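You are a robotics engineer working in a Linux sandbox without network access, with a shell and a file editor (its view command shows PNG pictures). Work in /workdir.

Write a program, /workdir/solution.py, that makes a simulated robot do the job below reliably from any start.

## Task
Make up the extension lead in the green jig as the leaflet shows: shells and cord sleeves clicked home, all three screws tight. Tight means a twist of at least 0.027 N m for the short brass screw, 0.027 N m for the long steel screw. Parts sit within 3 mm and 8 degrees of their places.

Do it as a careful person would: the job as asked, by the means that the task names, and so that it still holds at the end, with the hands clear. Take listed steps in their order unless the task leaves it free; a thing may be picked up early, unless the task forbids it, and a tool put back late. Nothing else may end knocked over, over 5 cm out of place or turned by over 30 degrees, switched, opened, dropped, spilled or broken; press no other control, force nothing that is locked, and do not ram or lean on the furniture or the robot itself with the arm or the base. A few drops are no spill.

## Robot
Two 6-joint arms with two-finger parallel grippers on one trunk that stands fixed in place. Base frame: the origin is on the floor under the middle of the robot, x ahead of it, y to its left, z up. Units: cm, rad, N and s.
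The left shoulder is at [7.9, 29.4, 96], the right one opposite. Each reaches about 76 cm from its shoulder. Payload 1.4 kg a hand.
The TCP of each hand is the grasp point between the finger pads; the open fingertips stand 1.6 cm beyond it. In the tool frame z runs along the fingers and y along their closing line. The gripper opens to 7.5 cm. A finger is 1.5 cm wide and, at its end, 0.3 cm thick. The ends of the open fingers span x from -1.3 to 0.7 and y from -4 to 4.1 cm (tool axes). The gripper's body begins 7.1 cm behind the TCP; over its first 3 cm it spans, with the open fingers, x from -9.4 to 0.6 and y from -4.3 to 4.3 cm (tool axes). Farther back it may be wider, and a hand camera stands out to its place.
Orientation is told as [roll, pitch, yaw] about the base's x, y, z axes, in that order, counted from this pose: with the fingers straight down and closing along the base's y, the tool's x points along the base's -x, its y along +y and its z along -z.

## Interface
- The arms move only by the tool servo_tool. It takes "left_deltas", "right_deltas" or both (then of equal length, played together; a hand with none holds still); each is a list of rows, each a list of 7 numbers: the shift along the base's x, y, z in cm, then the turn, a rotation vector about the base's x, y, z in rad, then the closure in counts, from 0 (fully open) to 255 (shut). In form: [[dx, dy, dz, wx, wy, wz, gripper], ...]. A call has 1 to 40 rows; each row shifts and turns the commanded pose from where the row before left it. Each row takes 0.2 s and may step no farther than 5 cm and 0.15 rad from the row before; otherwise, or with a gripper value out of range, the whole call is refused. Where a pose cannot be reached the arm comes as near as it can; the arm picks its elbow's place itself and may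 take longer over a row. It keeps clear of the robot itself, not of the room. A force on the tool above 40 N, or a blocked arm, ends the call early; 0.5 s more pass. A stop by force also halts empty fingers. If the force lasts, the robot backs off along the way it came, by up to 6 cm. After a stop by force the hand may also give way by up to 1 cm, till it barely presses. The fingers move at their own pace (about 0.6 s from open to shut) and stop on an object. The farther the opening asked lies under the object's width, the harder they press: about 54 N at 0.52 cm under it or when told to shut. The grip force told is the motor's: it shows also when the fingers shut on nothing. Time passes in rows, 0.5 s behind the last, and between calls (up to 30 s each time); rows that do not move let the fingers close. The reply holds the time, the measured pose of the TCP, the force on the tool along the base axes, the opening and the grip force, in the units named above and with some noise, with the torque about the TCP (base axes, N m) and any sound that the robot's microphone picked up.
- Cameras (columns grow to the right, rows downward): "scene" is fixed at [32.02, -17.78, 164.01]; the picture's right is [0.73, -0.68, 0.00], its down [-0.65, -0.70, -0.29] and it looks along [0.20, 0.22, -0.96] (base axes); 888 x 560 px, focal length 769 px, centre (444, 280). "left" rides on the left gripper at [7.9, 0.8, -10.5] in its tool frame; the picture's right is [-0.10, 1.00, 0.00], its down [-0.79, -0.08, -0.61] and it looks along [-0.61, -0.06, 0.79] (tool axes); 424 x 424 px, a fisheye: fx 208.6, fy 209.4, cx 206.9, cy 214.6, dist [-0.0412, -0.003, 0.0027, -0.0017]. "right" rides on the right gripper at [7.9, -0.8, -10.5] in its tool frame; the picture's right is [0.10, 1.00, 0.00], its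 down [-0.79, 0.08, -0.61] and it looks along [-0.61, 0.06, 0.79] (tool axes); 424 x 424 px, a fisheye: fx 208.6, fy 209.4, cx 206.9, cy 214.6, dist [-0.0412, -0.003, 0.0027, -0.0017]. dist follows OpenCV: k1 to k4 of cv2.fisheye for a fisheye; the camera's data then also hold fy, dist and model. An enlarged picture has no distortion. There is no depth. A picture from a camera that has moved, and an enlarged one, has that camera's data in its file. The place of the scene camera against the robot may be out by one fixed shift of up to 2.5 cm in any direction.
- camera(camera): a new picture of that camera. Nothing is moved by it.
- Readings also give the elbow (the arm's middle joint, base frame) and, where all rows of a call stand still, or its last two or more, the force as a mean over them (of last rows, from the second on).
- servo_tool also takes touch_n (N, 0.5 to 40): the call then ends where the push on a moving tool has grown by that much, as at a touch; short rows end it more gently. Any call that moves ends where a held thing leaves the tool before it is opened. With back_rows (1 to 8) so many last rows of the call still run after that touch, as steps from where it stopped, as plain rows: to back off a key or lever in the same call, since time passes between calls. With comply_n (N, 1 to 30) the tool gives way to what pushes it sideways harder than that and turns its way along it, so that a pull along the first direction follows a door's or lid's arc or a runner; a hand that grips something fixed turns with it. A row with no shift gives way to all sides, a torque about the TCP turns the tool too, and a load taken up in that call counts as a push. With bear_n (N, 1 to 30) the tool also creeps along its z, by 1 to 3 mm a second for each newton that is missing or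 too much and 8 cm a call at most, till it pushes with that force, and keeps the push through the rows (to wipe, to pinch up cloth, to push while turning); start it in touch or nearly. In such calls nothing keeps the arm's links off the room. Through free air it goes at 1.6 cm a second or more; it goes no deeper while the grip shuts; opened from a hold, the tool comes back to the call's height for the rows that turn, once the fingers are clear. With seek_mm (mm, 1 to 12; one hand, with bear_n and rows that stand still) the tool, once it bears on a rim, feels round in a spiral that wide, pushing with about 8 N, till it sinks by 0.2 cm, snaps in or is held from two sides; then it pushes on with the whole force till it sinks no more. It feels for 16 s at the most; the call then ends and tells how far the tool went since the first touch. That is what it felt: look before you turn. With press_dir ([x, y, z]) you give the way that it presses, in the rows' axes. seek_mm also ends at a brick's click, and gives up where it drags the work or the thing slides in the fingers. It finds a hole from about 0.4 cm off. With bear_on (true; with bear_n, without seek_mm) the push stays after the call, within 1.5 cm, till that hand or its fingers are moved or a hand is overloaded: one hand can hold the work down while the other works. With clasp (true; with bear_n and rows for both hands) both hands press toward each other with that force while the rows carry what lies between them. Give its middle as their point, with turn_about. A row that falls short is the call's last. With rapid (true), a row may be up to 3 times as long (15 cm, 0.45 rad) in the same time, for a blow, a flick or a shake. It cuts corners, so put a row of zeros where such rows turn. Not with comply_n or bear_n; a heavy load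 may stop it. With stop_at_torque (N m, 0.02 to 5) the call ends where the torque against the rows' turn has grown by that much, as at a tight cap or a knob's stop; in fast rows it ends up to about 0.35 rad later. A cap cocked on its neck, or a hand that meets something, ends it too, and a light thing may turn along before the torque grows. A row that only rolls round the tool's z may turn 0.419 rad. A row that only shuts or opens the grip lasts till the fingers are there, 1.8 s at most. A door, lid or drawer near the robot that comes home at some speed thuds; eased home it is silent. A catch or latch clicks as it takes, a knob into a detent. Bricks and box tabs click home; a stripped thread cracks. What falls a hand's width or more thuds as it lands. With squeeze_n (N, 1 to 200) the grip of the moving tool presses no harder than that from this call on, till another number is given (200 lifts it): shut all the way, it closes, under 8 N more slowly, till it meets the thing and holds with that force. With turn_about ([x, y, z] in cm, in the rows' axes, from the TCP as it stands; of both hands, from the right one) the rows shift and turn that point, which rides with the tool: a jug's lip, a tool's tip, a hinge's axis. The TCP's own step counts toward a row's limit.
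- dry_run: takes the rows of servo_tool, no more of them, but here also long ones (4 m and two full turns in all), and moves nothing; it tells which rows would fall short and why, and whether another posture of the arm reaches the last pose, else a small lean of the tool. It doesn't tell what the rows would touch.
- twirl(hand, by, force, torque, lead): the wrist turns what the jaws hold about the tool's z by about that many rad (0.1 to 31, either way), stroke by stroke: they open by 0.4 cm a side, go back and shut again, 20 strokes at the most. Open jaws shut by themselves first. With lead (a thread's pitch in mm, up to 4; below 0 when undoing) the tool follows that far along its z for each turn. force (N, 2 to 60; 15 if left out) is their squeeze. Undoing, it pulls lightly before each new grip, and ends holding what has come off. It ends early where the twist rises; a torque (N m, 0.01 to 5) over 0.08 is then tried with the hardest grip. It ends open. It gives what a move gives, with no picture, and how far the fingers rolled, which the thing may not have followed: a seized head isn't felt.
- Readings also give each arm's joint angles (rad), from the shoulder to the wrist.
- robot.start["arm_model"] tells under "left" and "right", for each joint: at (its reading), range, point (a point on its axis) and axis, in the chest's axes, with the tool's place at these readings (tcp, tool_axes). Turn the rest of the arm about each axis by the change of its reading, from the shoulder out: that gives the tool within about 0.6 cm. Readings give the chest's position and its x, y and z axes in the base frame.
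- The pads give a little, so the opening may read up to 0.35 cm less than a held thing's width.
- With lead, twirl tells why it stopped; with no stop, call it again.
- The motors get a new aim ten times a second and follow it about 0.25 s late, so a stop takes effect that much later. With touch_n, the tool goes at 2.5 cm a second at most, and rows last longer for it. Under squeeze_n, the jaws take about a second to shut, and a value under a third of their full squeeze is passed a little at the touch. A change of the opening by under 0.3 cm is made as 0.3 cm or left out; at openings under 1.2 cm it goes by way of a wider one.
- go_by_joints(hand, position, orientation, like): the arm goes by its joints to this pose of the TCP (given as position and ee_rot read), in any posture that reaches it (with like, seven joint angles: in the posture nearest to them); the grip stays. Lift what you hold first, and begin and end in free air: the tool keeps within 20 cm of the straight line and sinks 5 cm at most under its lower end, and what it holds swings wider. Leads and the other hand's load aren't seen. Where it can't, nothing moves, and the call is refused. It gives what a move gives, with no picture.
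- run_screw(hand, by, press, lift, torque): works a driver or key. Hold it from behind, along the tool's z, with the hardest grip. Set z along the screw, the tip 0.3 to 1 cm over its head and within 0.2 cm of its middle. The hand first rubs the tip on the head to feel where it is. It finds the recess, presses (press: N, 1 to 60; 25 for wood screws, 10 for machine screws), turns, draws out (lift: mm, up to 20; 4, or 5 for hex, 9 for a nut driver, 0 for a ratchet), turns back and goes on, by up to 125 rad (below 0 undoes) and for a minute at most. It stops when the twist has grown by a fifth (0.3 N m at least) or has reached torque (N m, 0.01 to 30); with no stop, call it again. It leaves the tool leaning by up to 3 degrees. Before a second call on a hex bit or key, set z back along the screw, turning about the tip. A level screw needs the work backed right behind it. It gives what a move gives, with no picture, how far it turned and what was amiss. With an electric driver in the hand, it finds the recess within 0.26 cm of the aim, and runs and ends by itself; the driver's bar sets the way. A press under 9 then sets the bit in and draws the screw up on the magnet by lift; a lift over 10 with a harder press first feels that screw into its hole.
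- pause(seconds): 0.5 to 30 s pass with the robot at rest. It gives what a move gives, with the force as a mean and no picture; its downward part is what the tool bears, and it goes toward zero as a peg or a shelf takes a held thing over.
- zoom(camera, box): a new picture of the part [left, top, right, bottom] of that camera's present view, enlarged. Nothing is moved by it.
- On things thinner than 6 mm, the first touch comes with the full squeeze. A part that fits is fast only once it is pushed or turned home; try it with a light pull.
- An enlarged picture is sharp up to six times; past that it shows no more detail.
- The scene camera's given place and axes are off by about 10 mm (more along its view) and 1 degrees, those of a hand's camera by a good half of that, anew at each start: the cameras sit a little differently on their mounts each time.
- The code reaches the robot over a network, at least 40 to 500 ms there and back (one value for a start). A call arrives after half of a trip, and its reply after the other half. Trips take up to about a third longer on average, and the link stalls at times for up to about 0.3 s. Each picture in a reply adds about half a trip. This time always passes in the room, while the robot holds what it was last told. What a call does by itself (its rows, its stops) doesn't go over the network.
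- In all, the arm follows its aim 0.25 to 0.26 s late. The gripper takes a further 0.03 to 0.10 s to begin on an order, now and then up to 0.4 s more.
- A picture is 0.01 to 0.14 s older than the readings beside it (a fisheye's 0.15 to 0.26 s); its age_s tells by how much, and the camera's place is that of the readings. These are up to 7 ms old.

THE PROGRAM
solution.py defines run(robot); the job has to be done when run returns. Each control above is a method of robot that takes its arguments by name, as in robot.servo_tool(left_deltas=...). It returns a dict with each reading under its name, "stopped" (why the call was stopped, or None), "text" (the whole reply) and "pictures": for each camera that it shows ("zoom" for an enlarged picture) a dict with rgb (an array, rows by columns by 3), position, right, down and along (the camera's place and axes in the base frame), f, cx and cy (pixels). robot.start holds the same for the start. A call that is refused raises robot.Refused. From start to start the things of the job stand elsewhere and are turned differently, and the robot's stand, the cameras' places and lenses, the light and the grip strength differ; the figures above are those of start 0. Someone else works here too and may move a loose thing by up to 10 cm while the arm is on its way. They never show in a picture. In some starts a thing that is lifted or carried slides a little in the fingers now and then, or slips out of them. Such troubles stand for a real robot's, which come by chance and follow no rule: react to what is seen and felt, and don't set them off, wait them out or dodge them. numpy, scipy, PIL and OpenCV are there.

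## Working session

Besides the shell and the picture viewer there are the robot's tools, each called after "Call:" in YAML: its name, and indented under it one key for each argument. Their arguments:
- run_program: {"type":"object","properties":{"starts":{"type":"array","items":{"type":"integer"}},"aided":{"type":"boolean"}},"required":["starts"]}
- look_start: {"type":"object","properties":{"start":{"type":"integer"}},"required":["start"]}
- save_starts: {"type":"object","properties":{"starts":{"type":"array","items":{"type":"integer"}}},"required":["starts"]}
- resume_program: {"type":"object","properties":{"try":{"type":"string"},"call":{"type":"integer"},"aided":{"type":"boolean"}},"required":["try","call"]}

Start 0 reads:
time_s: 0.0
left_position: [34.57, 19.3, 94.92]
left_ee_rot: [0.004, -0.004, 0.0]
left_ft_force: [-1.1, 0.6, -0.6]
left_torque: [0.01, -0.01, -0.03]
left_grip_width: 7.5
left_grip_force: 0.0
left_joint angles: [0.318, 0.288, 0.0, 1.616, 1.236, 1.576, 0.316]
left_elbow: [14.98, 27.0, 121.3]
right_position: [35.82, -16.55, 94.87]
right_ee_rot: [0.009, 0.002, 0.0]
right_ft_force: [0.6, -0.2, -0.1]
right_torque: [0.0, 0.03, -0.04]
right_grip_width: 7.5
right_grip_force: 0.1
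right_joint angles: [0.37, 0.37, 0.0, 1.508, 1.26, 1.562, 0.37]
right_elbow: [16.8, -25.8, 120.59]
chest position: [-0.0, -0.02, 96.01]
chest axes: [[1.0, -0.0002, 0.0], [0.0002, 1.0, 0.0], [0.0, 0.0, 1.0]]
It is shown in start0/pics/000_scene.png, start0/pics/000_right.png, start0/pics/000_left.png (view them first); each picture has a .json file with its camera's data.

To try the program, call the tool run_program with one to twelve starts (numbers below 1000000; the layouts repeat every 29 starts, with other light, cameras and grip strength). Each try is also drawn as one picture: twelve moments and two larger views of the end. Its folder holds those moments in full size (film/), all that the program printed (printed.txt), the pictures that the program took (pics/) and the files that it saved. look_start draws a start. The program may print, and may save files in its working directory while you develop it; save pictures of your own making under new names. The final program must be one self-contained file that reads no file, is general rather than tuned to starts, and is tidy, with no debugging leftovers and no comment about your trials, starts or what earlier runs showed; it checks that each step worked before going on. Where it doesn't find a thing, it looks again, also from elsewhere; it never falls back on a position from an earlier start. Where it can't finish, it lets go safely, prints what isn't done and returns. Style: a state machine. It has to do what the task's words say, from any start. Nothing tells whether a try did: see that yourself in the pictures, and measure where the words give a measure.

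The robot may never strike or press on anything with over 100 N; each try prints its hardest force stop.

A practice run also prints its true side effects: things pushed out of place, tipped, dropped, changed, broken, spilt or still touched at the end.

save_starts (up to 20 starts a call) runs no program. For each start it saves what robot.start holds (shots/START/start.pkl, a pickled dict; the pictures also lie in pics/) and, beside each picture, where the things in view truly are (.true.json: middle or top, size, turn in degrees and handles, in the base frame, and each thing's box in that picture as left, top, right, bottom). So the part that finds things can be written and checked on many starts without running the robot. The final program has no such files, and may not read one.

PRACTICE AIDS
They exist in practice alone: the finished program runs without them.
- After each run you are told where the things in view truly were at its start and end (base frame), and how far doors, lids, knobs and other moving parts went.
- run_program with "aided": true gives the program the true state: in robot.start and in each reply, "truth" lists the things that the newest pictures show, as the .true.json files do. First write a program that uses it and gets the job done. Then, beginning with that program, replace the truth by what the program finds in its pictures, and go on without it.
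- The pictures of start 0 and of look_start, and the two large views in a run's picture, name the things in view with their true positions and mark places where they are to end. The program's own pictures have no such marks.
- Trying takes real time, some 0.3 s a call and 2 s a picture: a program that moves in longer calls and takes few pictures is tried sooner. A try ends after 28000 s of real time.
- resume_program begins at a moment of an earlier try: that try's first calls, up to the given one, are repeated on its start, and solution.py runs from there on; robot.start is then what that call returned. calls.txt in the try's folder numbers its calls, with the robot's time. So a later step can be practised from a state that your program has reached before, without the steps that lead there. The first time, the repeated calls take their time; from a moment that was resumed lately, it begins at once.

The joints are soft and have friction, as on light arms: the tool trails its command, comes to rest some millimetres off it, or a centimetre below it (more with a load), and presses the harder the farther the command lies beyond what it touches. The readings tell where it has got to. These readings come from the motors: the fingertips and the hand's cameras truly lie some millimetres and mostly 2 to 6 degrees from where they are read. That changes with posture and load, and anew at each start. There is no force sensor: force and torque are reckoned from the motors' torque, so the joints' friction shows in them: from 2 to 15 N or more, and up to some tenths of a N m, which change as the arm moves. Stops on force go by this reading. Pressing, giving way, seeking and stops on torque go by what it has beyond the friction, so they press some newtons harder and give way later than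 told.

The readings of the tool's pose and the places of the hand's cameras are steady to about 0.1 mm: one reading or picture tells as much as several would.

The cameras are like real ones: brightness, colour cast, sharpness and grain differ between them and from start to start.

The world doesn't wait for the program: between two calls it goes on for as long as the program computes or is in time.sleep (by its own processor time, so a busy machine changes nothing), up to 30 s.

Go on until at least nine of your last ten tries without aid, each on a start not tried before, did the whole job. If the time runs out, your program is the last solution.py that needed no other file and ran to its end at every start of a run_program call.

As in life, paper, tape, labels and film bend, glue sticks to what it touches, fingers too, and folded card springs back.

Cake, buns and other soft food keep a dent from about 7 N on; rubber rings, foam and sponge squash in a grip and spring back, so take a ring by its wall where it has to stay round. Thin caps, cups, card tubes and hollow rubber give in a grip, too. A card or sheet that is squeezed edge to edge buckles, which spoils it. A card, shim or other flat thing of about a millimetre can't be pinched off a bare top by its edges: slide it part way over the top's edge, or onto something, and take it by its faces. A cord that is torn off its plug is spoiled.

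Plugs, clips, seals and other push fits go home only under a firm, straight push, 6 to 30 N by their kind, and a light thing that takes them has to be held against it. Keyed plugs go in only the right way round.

```bash
cd /workdir; ls -laR . | head -50; cat start0/pics/*.json; nproc; free -g; python3 -V; pip list 2>/dev/null
```

```text
.:
total 16
drwxr-xr-x  4 agent agent 4096 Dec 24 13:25 .
drwxr-xr-x 22 root  root  4096 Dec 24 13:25 ..
drwxr-xr-x  2 agent agent 4096 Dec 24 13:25 pics
drwxr-xr-x  3 agent agent 4096 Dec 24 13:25 start0

./pics:
total 8
drwxr-xr-x 2 agent agent 4096 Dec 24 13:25 .
drwxr-xr-x 4 agent agent 4096 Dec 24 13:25 ..

./start0:
total 12
drwxr-xr-x 3 agent agent 4096 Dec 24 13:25 .
drwxr-xr-x 4 agent agent 4096 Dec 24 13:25 ..
drwxr-xr-x 2 agent agent 4096 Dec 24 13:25 pics

./start0/pics:
total 1392
drwxr-xr-x 2 agent agent   4096 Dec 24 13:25 .
drwxr-xr-x 3 agent agent   4096 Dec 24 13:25 ..
-rw-r--r-- 1 agent agent    274 Jan  1  1970 000_left.json
-rw-r--r-- 1 agent agent 265179 Jan  1  1970 000_left.png
-rw-r--r-- 1 agent agent    273 Jan  1  1970 000_right.json
-rw-r--r-- 1 agent agent 249891 Jan  1  1970 000_right.png
-rw-r--r-- 1 agent agent    193 Jan  1  1970 000_scene.json
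-rw-r--r-- 1 agent agent 884725 Jan  1  1970 000_scene.png
{"position": [26.57, 19.99, 105.41], "right": [0.0972, 0.9953, 0.0039], "down": [0.7852, -0.0791, 0.6142], "along": [0.6116, -0.0566, -0.7891], "f": 208.6, "cx": 206.9, "cy": 214.6, "fy": 209.4, "dist": [-0.0412, -0.003, 0.0027, -0.0017], "model": "fisheye", "age_s": 0.213}{"position": [27.88, -17.46, 105.37], "right": [-0.0986, 0.9951, 0.0099], "down": [0.7877, 0.072, 0.6119], "along": [0.6082, 0.0681, -0.7909], "f": 208.6, "cx": 206.9, "cy": 214.6, "fy": 209.4, "dist": [-0.0412, -0.003, 0.0027, -0.0017], "model": "fisheye", "age_s": 0.231}{"position": [32.02, -17.78, 164.01], "right": [0.7332, -0.68, 0.0], "down": [-0.65, -0.7009, -0.2937], "along": [0.1997, 0.2154, -0.9559], "f": 769.3, "cx": 444.0, "cy": 280.0, "age_s": 0.069}2
               total        used        free      shared  buff/cache   available
Mem:               3           0           3           0           0           3
Swap:              0           0           0
Python 3.13.15
```

View /workdir/start0/pics/000_scene.png

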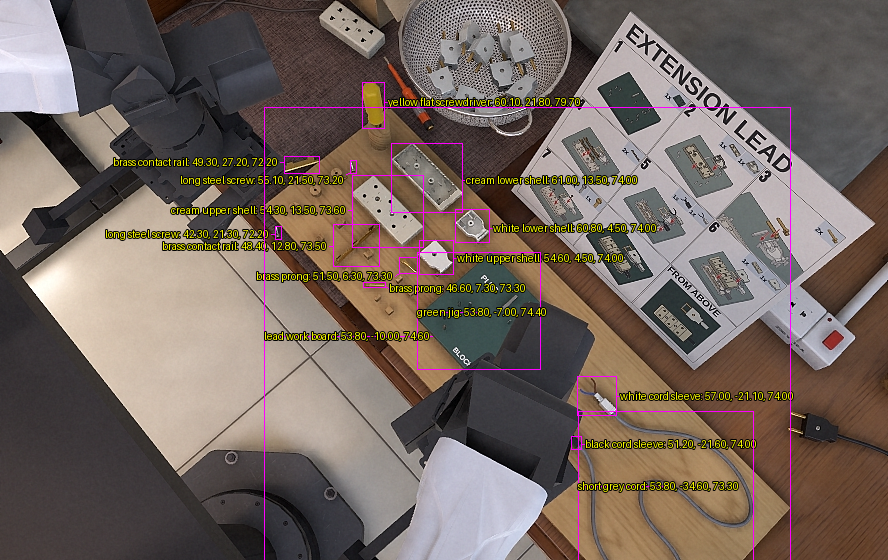

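View /workdir/start0/pics/000_right.png

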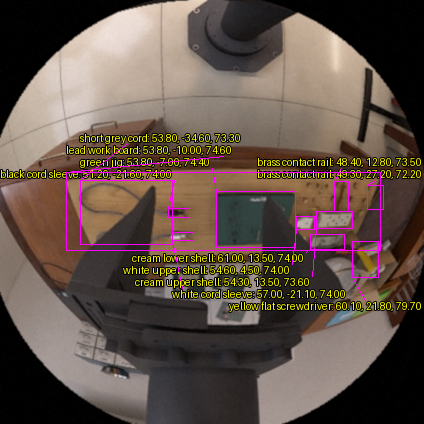

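View /workdir/start0/pics/000_left.png

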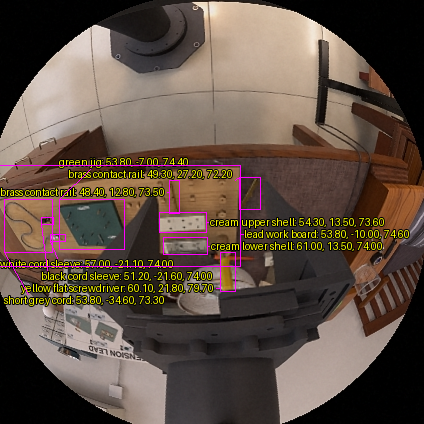

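Call:
save_starts:
  starts: [0,1,2,3,4,5,6,7,8,9,10,11,12,13,14,15,16,17,18,19]

```text
shots/0: start.pkl, pics/000_scene.true.json, pics/000_right.true.json, pics/000_left.true.json
shots/1: start.pkl, pics/000_scene.true.json, pics/000_right.true.json, pics/000_left.true.json
shots/2: start.pkl, pics/000_scene.true.json, pics/000_right.true.json, pics/000_left.true.json
shots/3: start.pkl, pics/000_scene.true.json, pics/000_right.true.json, pics/000_left.true.json
shots/4: start.pkl, pics/000_scene.true.json, pics/000_right.true.json, pics/000_left.true.json
shots/5: start.pkl, pics/000_scene.true.json, pics/000_right.true.json, pics/000_left.true.json
shots/6: start.pkl, pics/000_scene.true.json, pics/000_right.true.json, pics/000_left.true.json
shots/7: start.pkl, pics/000_scene.true.json, pics/000_right.true.json, pics/000_left.true.json
shots/8: start.pkl, pics/000_scene.true.json, pics/000_right.true.json, pics/000_left.true.json
shots/9: start.pkl, pics/000_scene.true.json, pics/000_right.true.json, pics/000_left.true.json
shots/10: start.pkl, pics/000_scene.true.json, pics/000_right.true.json, pics/000_left.true.json
shots/11: start.pkl, pics/000_scene.true.json, pics/000_right.true.json, pics/000_left.true.json
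shots/12: start.pkl, pics/000_scene.true.json, pics/000_right.true.json, pics/000_left.true.json
shots/13: start.pkl, pics/000_scene.true.json, pics/000_right.true.json, pics/000_left.true.json
shots/14: start.pkl, pics/000_scene.true.json, pics/000_right.true.json, pics/000_left.true.json
shots/15: start.pkl, pics/000_scene.true.json, pics/000_right.true.json, pics/000_left.true.json
shots/16: start.pkl, pics/000_scene.true.json, pics/000_right.true.json, pics/000_left.true.json
shots/17: start.pkl, pics/000_scene.true.json, pics/000_right.true.json, pics/000_left.true.json
shots/18: start.pkl, pics/000_scene.true.json, pics/000_right.true.json, pics/000_left.true.json
shots/19: start.pkl, pics/000_scene.true.json, pics/000_right.true.json, pics/000_left.true.json
```

```bash
cd /workdir; cat > solution.py <<'EOF'
import numpy as np
from PIL import Image
def run(robot):
    print([m for m in dir(robot) if not m.startswith('__')])
    print({k:(v if k not in('pictures',) else list(v)) for k,v in robot.start.items()})
    boxes={'leaf':[520,5,880,375],'l1':[560,30,700,150],'l2':[640,95,780,215],'l3':[690,160,830,280],'l4':[530,110,670,230],'l5':[590,160,730,280],'l6':[660,215,800,335],'l7':[540,190,680,310],'l8':[620,255,760,375],
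     'parts':[265,90,500,330],'p1':[270,140,410,260],'p2':[320,220,460,340],'p3':[380,130,520,260],'jig':[410,250,550,380],'cord':[540,360,680,480]}
    for k,b in boxes.items():
        r=robot.zoom(camera='scene',box=b)
        p=r['pictures']['zoom']
        print(k,{a:(v if a!='rgb' else v.shape) for a,v in p.items()}, r['text'])
        Image.fromarray(p['rgb']).save('z_%s.png'%k)
EOF
```

```text
(no output)
```

Call:
run_program:
  starts: [0]
  aided: true

```text
start 0: the program ran to its end; ended at 8 s after 15 calls; force stops 0; side effects: none; picture: runs/002_start0/film.png
truly, at the start (base frame, cm): brass prong middle [51.5, 6.3, 73.3], turned 98.0 degrees; brass contact rail middle [49.3, 27.2, 72.2], turned 156.0 degrees; brass prong middle [46.6, 7.3, 73.3], turned 139.0 degrees; brass contact rail middle [48.4, 12.8, 73.5], turned 2.0 degrees; white lower shell middle [60.8, 4.5, 74.0], turned -90.0 degrees; cream lower shell middle [61.0, 13.5, 74.0], turned -90.0 degrees; white upper shell middle [54.6, 4.5, 74.0], turned -90.0 degrees; cream upper shell middle [54.3, 13.5, 73.6], turned -90.0 degrees; white cord sleeve middle [57.0, -21.1, 74.0], turned -90.0 degrees; black cord sleeve middle [51.2, -21.6, 74.0], turned -90.0 degrees; long steel screw middle [55.1, 21.5, 73.2], turned 63.0 degrees; long steel screw middle [42.3, 21.3, 72.2], turned 157.0 degrees; yellow flat screwdriver middle [60.1, 21.8, 79.7], turned -90.0 degrees; green jig middle [53.8, -7.0, 74.4], turned -90.0 degrees; lead work board middle [53.8, -10.0, 74.6], turned -90.0 degrees; short grey cord middle [53.8, -34.6, 73.3]
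truly, at the end (base frame, cm): brass prong middle [51.5, 6.3, 73.3], turned 98.0 degrees; brass contact rail middle [49.3, 27.2, 72.2], turned 156.0 degrees; brass prong middle [46.6, 7.3, 73.3], turned 139.0 degrees; brass contact rail middle [48.4, 12.8, 73.5], turned 2.0 degrees; white lower shell middle [60.8, 4.5, 74.0], turned -90.0 degrees; cream lower shell middle [61.0, 13.5, 74.0], turned -90.0 degrees; white upper shell middle [54.6, 4.5, 74.0], turned -90.0 degrees; cream upper shell middle [54.3, 13.5, 73.6], turned -90.0 degrees; white cord sleeve middle [57.0, -21.1, 74.0], turned -90.0 degrees; black cord sleeve middle [51.2, -21.6, 74.0], turned -90.0 degrees; long steel screw middle [55.1, 21.5, 73.2], turned 63.0 degrees; long steel screw middle [42.3, 21.3, 72.2], turned 157.0 degrees; yellow flat screwdriver middle [60.1, 21.8, 79.7], turned -90.0 degrees; green jig middle [53.8, -7.0, 74.4], turned -90.0 degrees; lead work board middle [53.8, -10.0, 74.6], turned -90.0 degrees; short grey cord middle [53.8, -34.6, 73.3]
67 times; it has an f, cx and cy of its own
l7 {'position': array([ 32.02, -17.78, 164.01]), 'right': array([ 0.7332, -0.68  ,  0.    ]), 'down': array([-0.65  , -0.7009, -0.2937]), 'along': array([ 0.1997,  0.2154, -0.9559]), 'f': 3590.0, 'cx': -330.7, 'cy': 420.0, 'age_s': 0.085, 'rgb': (560, 888, 3)} 4.67 times; it has an f, cx and cy of its own
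l8 {'position': array([ 32.02, -17.78, 164.01]), 'right': array([ 0.7332, -0.68  ,  0.    ]), 'down': array([-0.65  , -0.7009, -0.2937]), 'along': array([ 0.1997,  0.2154, -0.9559]), 'f': 3590.0, 'cx': -704.0, 'cy': 116.7, 'age_s': 0.066, 'rgb': (560, 888, 3)} 4.67 times; it has an f, cx and cy of its own
parts {'position': array([ 32.02, -17.78, 164.01]), 'right': array([ 0.7332, -0.68  ,  0.    ]), 'down': array([-0.65  , -0.7009, -0.2937]), 'along': array([ 0.1997,  0.2154, -0.9559]), 'f': 1795.0, 'cx': 587.5, 'cy': 443.3, 'age_s': 0.076, 'rgb': (560, 888, 3)} 2.33 times; it has an f, cx and cy of its own
p1 {'position': array([ 32.02, -17.78, 164.01]), 'right': array([ 0.7332, -0.68  ,  0.    ]), 'down': array([-0.65  , -0.7009, -0.2937]), 'along': array([ 0.1997,  0.2154, -0.9559]), 'f': 3590.0, 'cx': 929.3, 'cy': 653.3, 'age_s': 0.11, 'rgb': (560, 888, 3)} 4.67 times; it has an f, cx and cy of its own
p2 {'position': array([ 32.02, -17.78, 164.01]), 'right': array([ 0.7332, -0.68  ,  0.    ]), 'down': array([-0.65  , -0.7009, -0.2937]), 'along': array([ 0.1997,  0.2154, -0.9559]), 'f': 3590.0, 'cx': 696.0, 'cy': 280.0, 'age_s': 0.08, 'rgb': (560, 888, 3)} 4.67 times; it has an f, cx and cy of its own
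p3 {'position': array([ 32.02, -17.78, 164.01]), 'right': array([ 0.7332, -0.68  ,  0.    ]), 'down': array([-0.65  , -0.7009, -0.2937]), 'along': array([ 0.1997,  0.2154, -0.9559]), 'f': 3313.9, 'cx': 418.2, 'cy': 646.2, 'age_s': 0.087, 'rgb': (560, 888, 3)} 4.31 times; it has an f, cx and cy of its own
jig {'position': array([ 32.02, -17.78, 164.01]), 'right': array([ 0.7332, -0.68  ,  0.    ]), 'down': array([-0.65  , -0.7009, -0.2937]), 'along': array([ 0.1997,  0.2154, -0.9559]), 'f': 3313.9, 'cx': 288.9, 'cy': 129.2, 'age_s': 0.095, 'rgb': (560, 888, 3)} 4.31 times; it has an f, cx and cy of its own
cord {'position': array([ 32.02, -17.78, 164.01]), 'right': array([ 0.7332, -0.68  ,  0.    ]), 'down': array([-0.65  , -0.7009, -0.2937]), 'along': array([ 0.1997,  0.2154, -0.9559]), 'f': 3590.0, 'cx': -330.7, 'cy': -373.3, 'age_s': 0.102, 'rgb': (560, 888, 3)} 4.67 times; it has an f, cx and cy of its own
```

```bash
cd /workdir; ls -R runs | head -80; head -c 6000 runs/002_start0/printed.txt; cat shots/0/pics/000_scene.true.json
```

```text
runs:
002_start0

runs/002_start0:
calls.txt
film
film.png
pics
printed.txt
solution.py
z_cord.png
z_jig.png
z_l1.png
z_l2.png
z_l3.png
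z_l4.png
z_l5.png
z_l6.png
z_l7.png
z_l8.png
z_leaf.png
z_p1.png
z_p2.png
z_p3.png
z_parts.png

runs/002_start0/film:
00_0s.png
01_0s.png
02_0s.png
03_5s.png
04_5s.png
05_5s.png
06_5s.png
07_5s.png
08_5s.png
09_8s.png
10_8s.png
11_8s.png

runs/002_start0/pics:
000_left.json
000_left.png
000_right.json
000_right.png
000_scene.json
000_scene.png
001_zoom.json
001_zoom.png
002_zoom.json
002_zoom.png
003_zoom.json
003_zoom.png
004_zoom.json
004_zoom.png
005_zoom.json
005_zoom.png
006_zoom.json
006_zoom.png
007_zoom.json
007_zoom.png
008_zoom.json
008_zoom.png
009_zoom.json
009_zoom.png
010_zoom.json
010_zoom.png
012_zoom.json
012_zoom.png
013_zoom.json
013_zoom.png
014_zoom.json
014_zoom.png
015_zoom.json
015_zoom.png
016_zoom.json
016_zoom.png
['Refused', '_answer', '_n', 'start']
{'stopped': None, 'text': 'time_s: 0.0\nleft_position: [34.57, 19.3, 94.92]\nleft_ee_rot: [0.004, -0.004, 0.0]\nleft_ft_force: [-1.1, 0.6, -0.6]\nleft_torque: [0.01, -0.01, -0.03]\nleft_grip_width: 7.5\nleft_grip_force: 0.0\nleft_joint angles: [0.318, 0.288, 0.0, 1.616, 1.236, 1.576, 0.316]\nleft_elbow: [14.98, 27.0, 121.3]\nright_position: [35.82, -16.55, 94.87]\nright_ee_rot: [0.009, 0.002, 0.0]\nright_ft_force: [0.6, -0.2, -0.1]\nright_torque: [0.0, 0.03, -0.04]\nright_grip_width: 7.5\nright_grip_force: 0.1\nright_joint angles: [0.37, 0.37, 0.0, 1.508, 1.26, 1.562, 0.37]\nright_elbow: [16.8, -25.8, 120.59]\nchest position: [-0.0, -0.02, 96.01]\nchest axes: [[1.0, -0.0002, 0.0], [0.0002, 1.0, 0.0], [0.0, 0.0, 1.0]]', 'time_s': 0.0, 'left_position': [34.57, 19.3, 94.92], 'left_ee_rot': [0.004, -0.004, 0.0], 'left_ft_force': [-1.1, 0.6, -0.6], 'left_torque': [0.01, -0.01, -0.03], 'left_grip_width': 7.5, 'left_grip_force': 0.0, 'left_joint angles': [0.318, 0.288, 0.0, 1.616, 1.236, 1.576, 0.316], 'left_elbow':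 [14.98, 27.0, 121.3], 'right_position': [35.82, -16.55, 94.87], 'right_ee_rot': [0.009, 0.002, 0.0], 'right_ft_force': [0.6, -0.2, -0.1], 'right_torque': [0.0, 0.03, -0.04], 'right_grip_width': 7.5, 'right_grip_force': 0.1, 'right_joint angles': [0.37, 0.37, 0.0, 1.508, 1.26, 1.562, 0.37], 'right_elbow': [16.8, -25.8, 120.59], 'chest position': [-0.0, -0.02, 96.01], 'chest axes': [[1.0, -0.0002, 0.0], [0.0002, 1.0, 0.0], [0.0, 0.0, 1.0]], 'truth': [{'name': 'brass prong', 'centre': [51.5, 6.3, 73.3], 'size': [2.7, 0.5, 0.7], 'yaw': 98.0, 'tilt': 9, 'foot_top_z': [72.7, 73.8]}, {'name': 'brass contact rail', 'centre': [49.3, 27.2, 72.2], 'size': [7.4, 0.5, 1.1], 'yaw': 156.0, 'tilt': 90, 'foot_top_z': [72.0, 72.5]}, {'name': 'brass prong', 'centre': [46.6, 7.3, 73.3], 'size': [2.7, 0.5, 0.7], 'yaw': 139.0, 'tilt': 9, 'foot_top_z': [72.7, 73.8]}, {'name': 'brass contact rail', 'centre': [48.4, 12.8, 73.5], 'size': [7.4, 0.5, 1.1], 'yaw': 2.0, 'tilt': 0, 'foot_top_z': [73.0, 74.1]}, {'name': 'white lower shell', 'centre': [60.8, 4.5, 74.0], 'size': [3.7, 2.8, 0.7], 'yaw': -90.0, 'tilt': 0, 'foot_top_z': [73.6, 74.3]}, {'name': 'cream lower shell', 'centre': [61.0, 13.5, 74.0], 'size': [9.6, 3.7, 0.9], 'yaw': -90.0, 'tilt': 0, 'foot_top_z': [73.6, 74.5]}, {'name': 'white upper shell', 'centre': [54.6, 4.5, 74.0], 'size': [3.7, 2.8, 0.7], 'yaw': -90.0, 'tilt': 0, 'foot_top_z': [73.6, 74.3]}, {'name': 'cream upper shell', 'centre': [54.3, 13.5, 73.6], 'size': [9.6, 3.7, 1.2], 'yaw': -90.0, 'tilt': 0, 'foot_top_z': [73.0, 74.2]}, {'name': 'white cord sleeve', 'centre': [57.0, -21.1, 74.0], 'size': [5.0, 2.2, 0.9], 'yaw': -90.0, 'tilt': 0, 'foot_top_z': [73.6, 74.5]}, {'name': 'black cord sleeve', 'centre': [51.2, -21.6, 74.0], 'size': [4.0, 2.1, 0.9], 'yaw': -90.0, 'tilt': 0,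 'foot_top_z': [73.6, 74.5]}, {'name': 'long steel screw', 'centre': [55.1, 21.5, 73.2], 'size': [0.6, 0.6, 1.8], 'yaw': 63.0, 'tilt': 84, 'foot_top_z': [72.8, 73.6]}, {'name': 'long steel screw', 'centre': [42.3, 21.3, 72.2], 'size': [0.6, 0.6, 1.8], 'yaw': 157.0, 'tilt': 85, 'foot_top_z': [71.7, 72.7]}, {'name': 'yellow flat screwdriver', 'centre': [60.1, 21.8, 79.7], 'size': [2.1, 2.1, 13.4], 'yaw': -90.0, 'tilt': 2, 'foot_top_z': [73.0, 86.4]}, {'name': 'green jig', 'centre': [53.8, -7.0, 74.4], 'size': [15.0, 12.4, 2.8], 'yaw': -90.0, 'tilt': 0, 'foot_top_z': [73.0, 75.8]}, {'name': 'lead work board', 'centre': [53.8, -10.0, 74.6], 'size': [70.0, 21.4, 5.2], 'yaw': -90.0, 'tilt': 0, 'foot_top_z': [72.0, 77.2]}, {'name': 'short grey cord', 'centre': [53.8, -34.6, 73.3], 'corners': [[61.3, -41.6, 73.2], [57.0, -23.6, 74.0], [51.2, -23.6, 74.0], [46.4, -41.7, 73.2]], 'top_z': 74.0}], 'pictures': ['scene', 'right', 'left'], 'arm_model': {'left': {'at': [0.31695, 0.28798, 0.0, 1.616, 1.23552, 1.57568, 0.31643], 'range': [[-2.58309, 3.01942], [-1.53589, 2.05949], [0.0, 0.0], [0.03491, 3.05433], [-1.53589, 1.53589], [0.03491, 3.10669], [-2.05949, 2.05949]], 'point': [[6.0, 30.0, -4.09], [7.9, 29.37, 0.0], [7.9, 29.37, 0.0], [15.02, 27.04, 25.31], [38.89, 19.21, 22.97], [42.66, 17.98, 15.58], [38.92, 19.22, 12.04]], 'axis': [[0.0, 0.0, -1.0], [0.3117, 0.9502, 0.0], [0.0, 0.0, 0.0], [0.3117, 0.9502, 0.0], [0.3117, 0.9502, 0.0], [0.9502, -0.3117, 0.002], [-0.0034, -0.004, 1.0]], 'slides': [False, False, False, False, False, False, False], 'tcp': [34.56, 19.28, -1.08], 'tool_axes': [[-1.0, 0.0005, -0.0034], [0.0004, 1.0, 0.004], [0.0034, 0.004, -1.0]]}, 'right': {'at': [0.37071, 0.37036, 0.0, 1.50779, 1.26083, 1.56155, 0.37053], 'range': [[-2.58309, 3.01942], [-1.53589, 2.05949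], [0.0, 0.0], [0.03491, 3.05433], [-1.53589, 1.53589], [0.03491, 3.10669], [-2.05949, 2.05949]], 'point': [[6.0, -30.0, -4.09], [7.86, -29.27, 0.0], [7.86, -29.27, 0.0], [16.77, -25.81, 24.61], [40.23, -16.69, 22.92], [43.93, -15.26, 15.53], [40.24, -16.66, 11.99]], 'axis': [[0.0, 0.0, 1.0], [-0.3623, 0.9321, 0.0], [0.0, 0.0, 0.0], [-0.3623, 0.9321, 0.0], [-0.3623, 0.9321, 0.0], [-0.9321, -0.3623, -0.0025], [-0.001, 0.0095, -1.0]], 'slides': [False, False, False, False, False, False, False], 'tcp': [35.83, -16.53, -1.11], 'tool_axes': [[-1.0, -0.0002, 0.001], [-0.0002, 1.0, 0.0095], [-0.001, 0.0095, -1.0]]}}}
leaf {'position': array([ 32.02, -17.78, 164.01]), 'right': array([ 0.7332, -0.68  ,  0.    ]), 'down': array([-0.65  , -0.7009, -0.2937]), 'along': array([ 0.1997,  0.2154, -0.9559]), 'f': 1164.3, 'cx': 216.0, 'cy': 416.2, 'age_s': 0.065, 'rgb': (560, 888, 3)} 1.51 times; it has an f, cx and cy of its own
l1 {'position': array([ 32.02, -17.78, 164.01]), 'right': array([ 0.7332, -0.68  ,  0.    ]), 'down': array([-0.65  , -0.7009, -0.2937]), 'along': array([ 0.1997,  0.2154, -0.9559]), 'f': 3590.0, 'cx': -424.0, 'cy': 1166.7, 'age_s': 0.059, 'rgb': (560, 888, 3)} 4.67 times; it has an f, cx and cy of its own
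l2 {'position': array([ 32.02, -17.78, 164.01]), 'right': array([ 0.7332, -0.68  ,  0.    ]), 'down': {"time_s": 0.0, "things": [{"name": "brass prong", "centre": [51.5, 6.3, 73.3], "size": [2.7, 0.5, 0.7], "yaw": 98.0, "tilt": 9, "foot_top_z": [72.7, 73.8], "box": [399, 257, 417, 273]}, {"name": "brass contact rail", "centre": [49.3, 27.2, 72.2], "size": [7.4, 0.5, 1.1], "yaw": 156.0, "tilt": 90, "foot_top_z": [72.0, 72.5], "box": [284, 156, 319, 173]}, {"name": "brass prong", "centre": [46.6, 7.3, 73.3], "size": [2.7, 0.5, 0.7], "yaw": 139.0, "tilt": 9, "foot_top_z": [72.7, 73.8], "box": [363, 282, 385, 287]}, {"name": "brass contact rail", "centre": [48.4, 12.8, 73.5], "size": [7.4, 0.5, 1.1], "yaw": 2.0, "tilt": 0, "foot_top_z": [73.0, 74.1], "box": [333, 224, 379, 266]}, {"name": "white lower shell", "centre": [60.8, 4.5, 74.0], "size": [3.7, 2.8, 0.7], "yaw": -90.0, "tilt": 0, "foot_top_z": [73.6, 74.3], "box": [455, 209, 489, 242]}, {"name": "cream lower shell", "centre": [61.0, 13.5, 74.0], "size": [9.6, 3.7, 0.9], "yaw": -90.0, "tilt": 0, "foot_top_z": [73.6, 74.5], "box": [391, 143, 462, 212]}, {"name": "white upper shell", "centre": [54.6, 4.5, 74.0], "size": [3.7, 2.8, 0.7], "yaw": -90.0, "tilt": 0, "foot_top_z": [73.6, 74.3], "box": [419, 240, 453, 274]}, {"name": "cream upper shell", "centre": [54.3, 13.5, 73.6], "size": [9.6, 3.7, 1.2], "yaw": -90.0, "tilt": 0, "foot_top_z": [73.0, 74.2], "box": [352, 175, 423, 247]}, {"name": "white cord sleeve", "centre": [57.0, -21.1, 74.0], "size": [5.0, 2.2, 0.9], "yaw": -90.0, "tilt": 0, "foot_top_z": [73.6, 74.5], "box": [577, 376, 616, 415]}, {"name": "black cord sleeve", "centre": [51.2, -21.6, 74.0], "size": [4.0, 2.1, 0.9], "yaw": -90.0, "tilt": 0, "foot_top_z": [73.6, 74.5], "box": [571, 436, 581, 449]}, {"name":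 "long steel screw", "centre": [55.1, 21.5, 73.2], "size": [0.6, 0.6, 1.8], "yaw": 63.0, "tilt": 84, "foot_top_z": [72.8, 73.6], "box": [350, 160, 356, 173]}, {"name": "long steel screw", "centre": [42.3, 21.3, 72.2], "size": [0.6, 0.6, 1.8], "yaw": 157.0, "tilt": 85, "foot_top_z": [71.7, 72.7], "box": [275, 226, 281, 239]}, {"name": "yellow flat screwdriver", "centre": [60.1, 21.8, 79.7], "size": [2.1, 2.1, 13.4], "yaw": -90.0, "tilt": 2, "foot_top_z": [73.0, 86.4], "box": [362, 82, 384, 128]}, {"name": "green jig", "centre": [53.8, -7.0, 74.4], "size": [15.0, 12.4, 2.8], "yaw": -90.0, "tilt": 0, "foot_top_z": [73.0, 75.8], "box": [417, 252, 540, 369]}, {"name": "lead work board", "centre": [53.8, -10.0, 74.6], "size": [70.0, 21.4, 5.2], "yaw": -90.0, "tilt": 0, "foot_top_z": [72.0, 77.2], "box": [264, 107, 790, 560]}, {"name": "short grey cord", "centre": [53.8, -34.6, 73.3], "corners": [[61.3, -41.6, 73.2], [57.0, -23.6, 74.0], [51.2, -23.6, 74.0], [46.4, -41.7, 73.2]], "top_z": 74.0, "box": [578, 411, 753, 560]}]}
```

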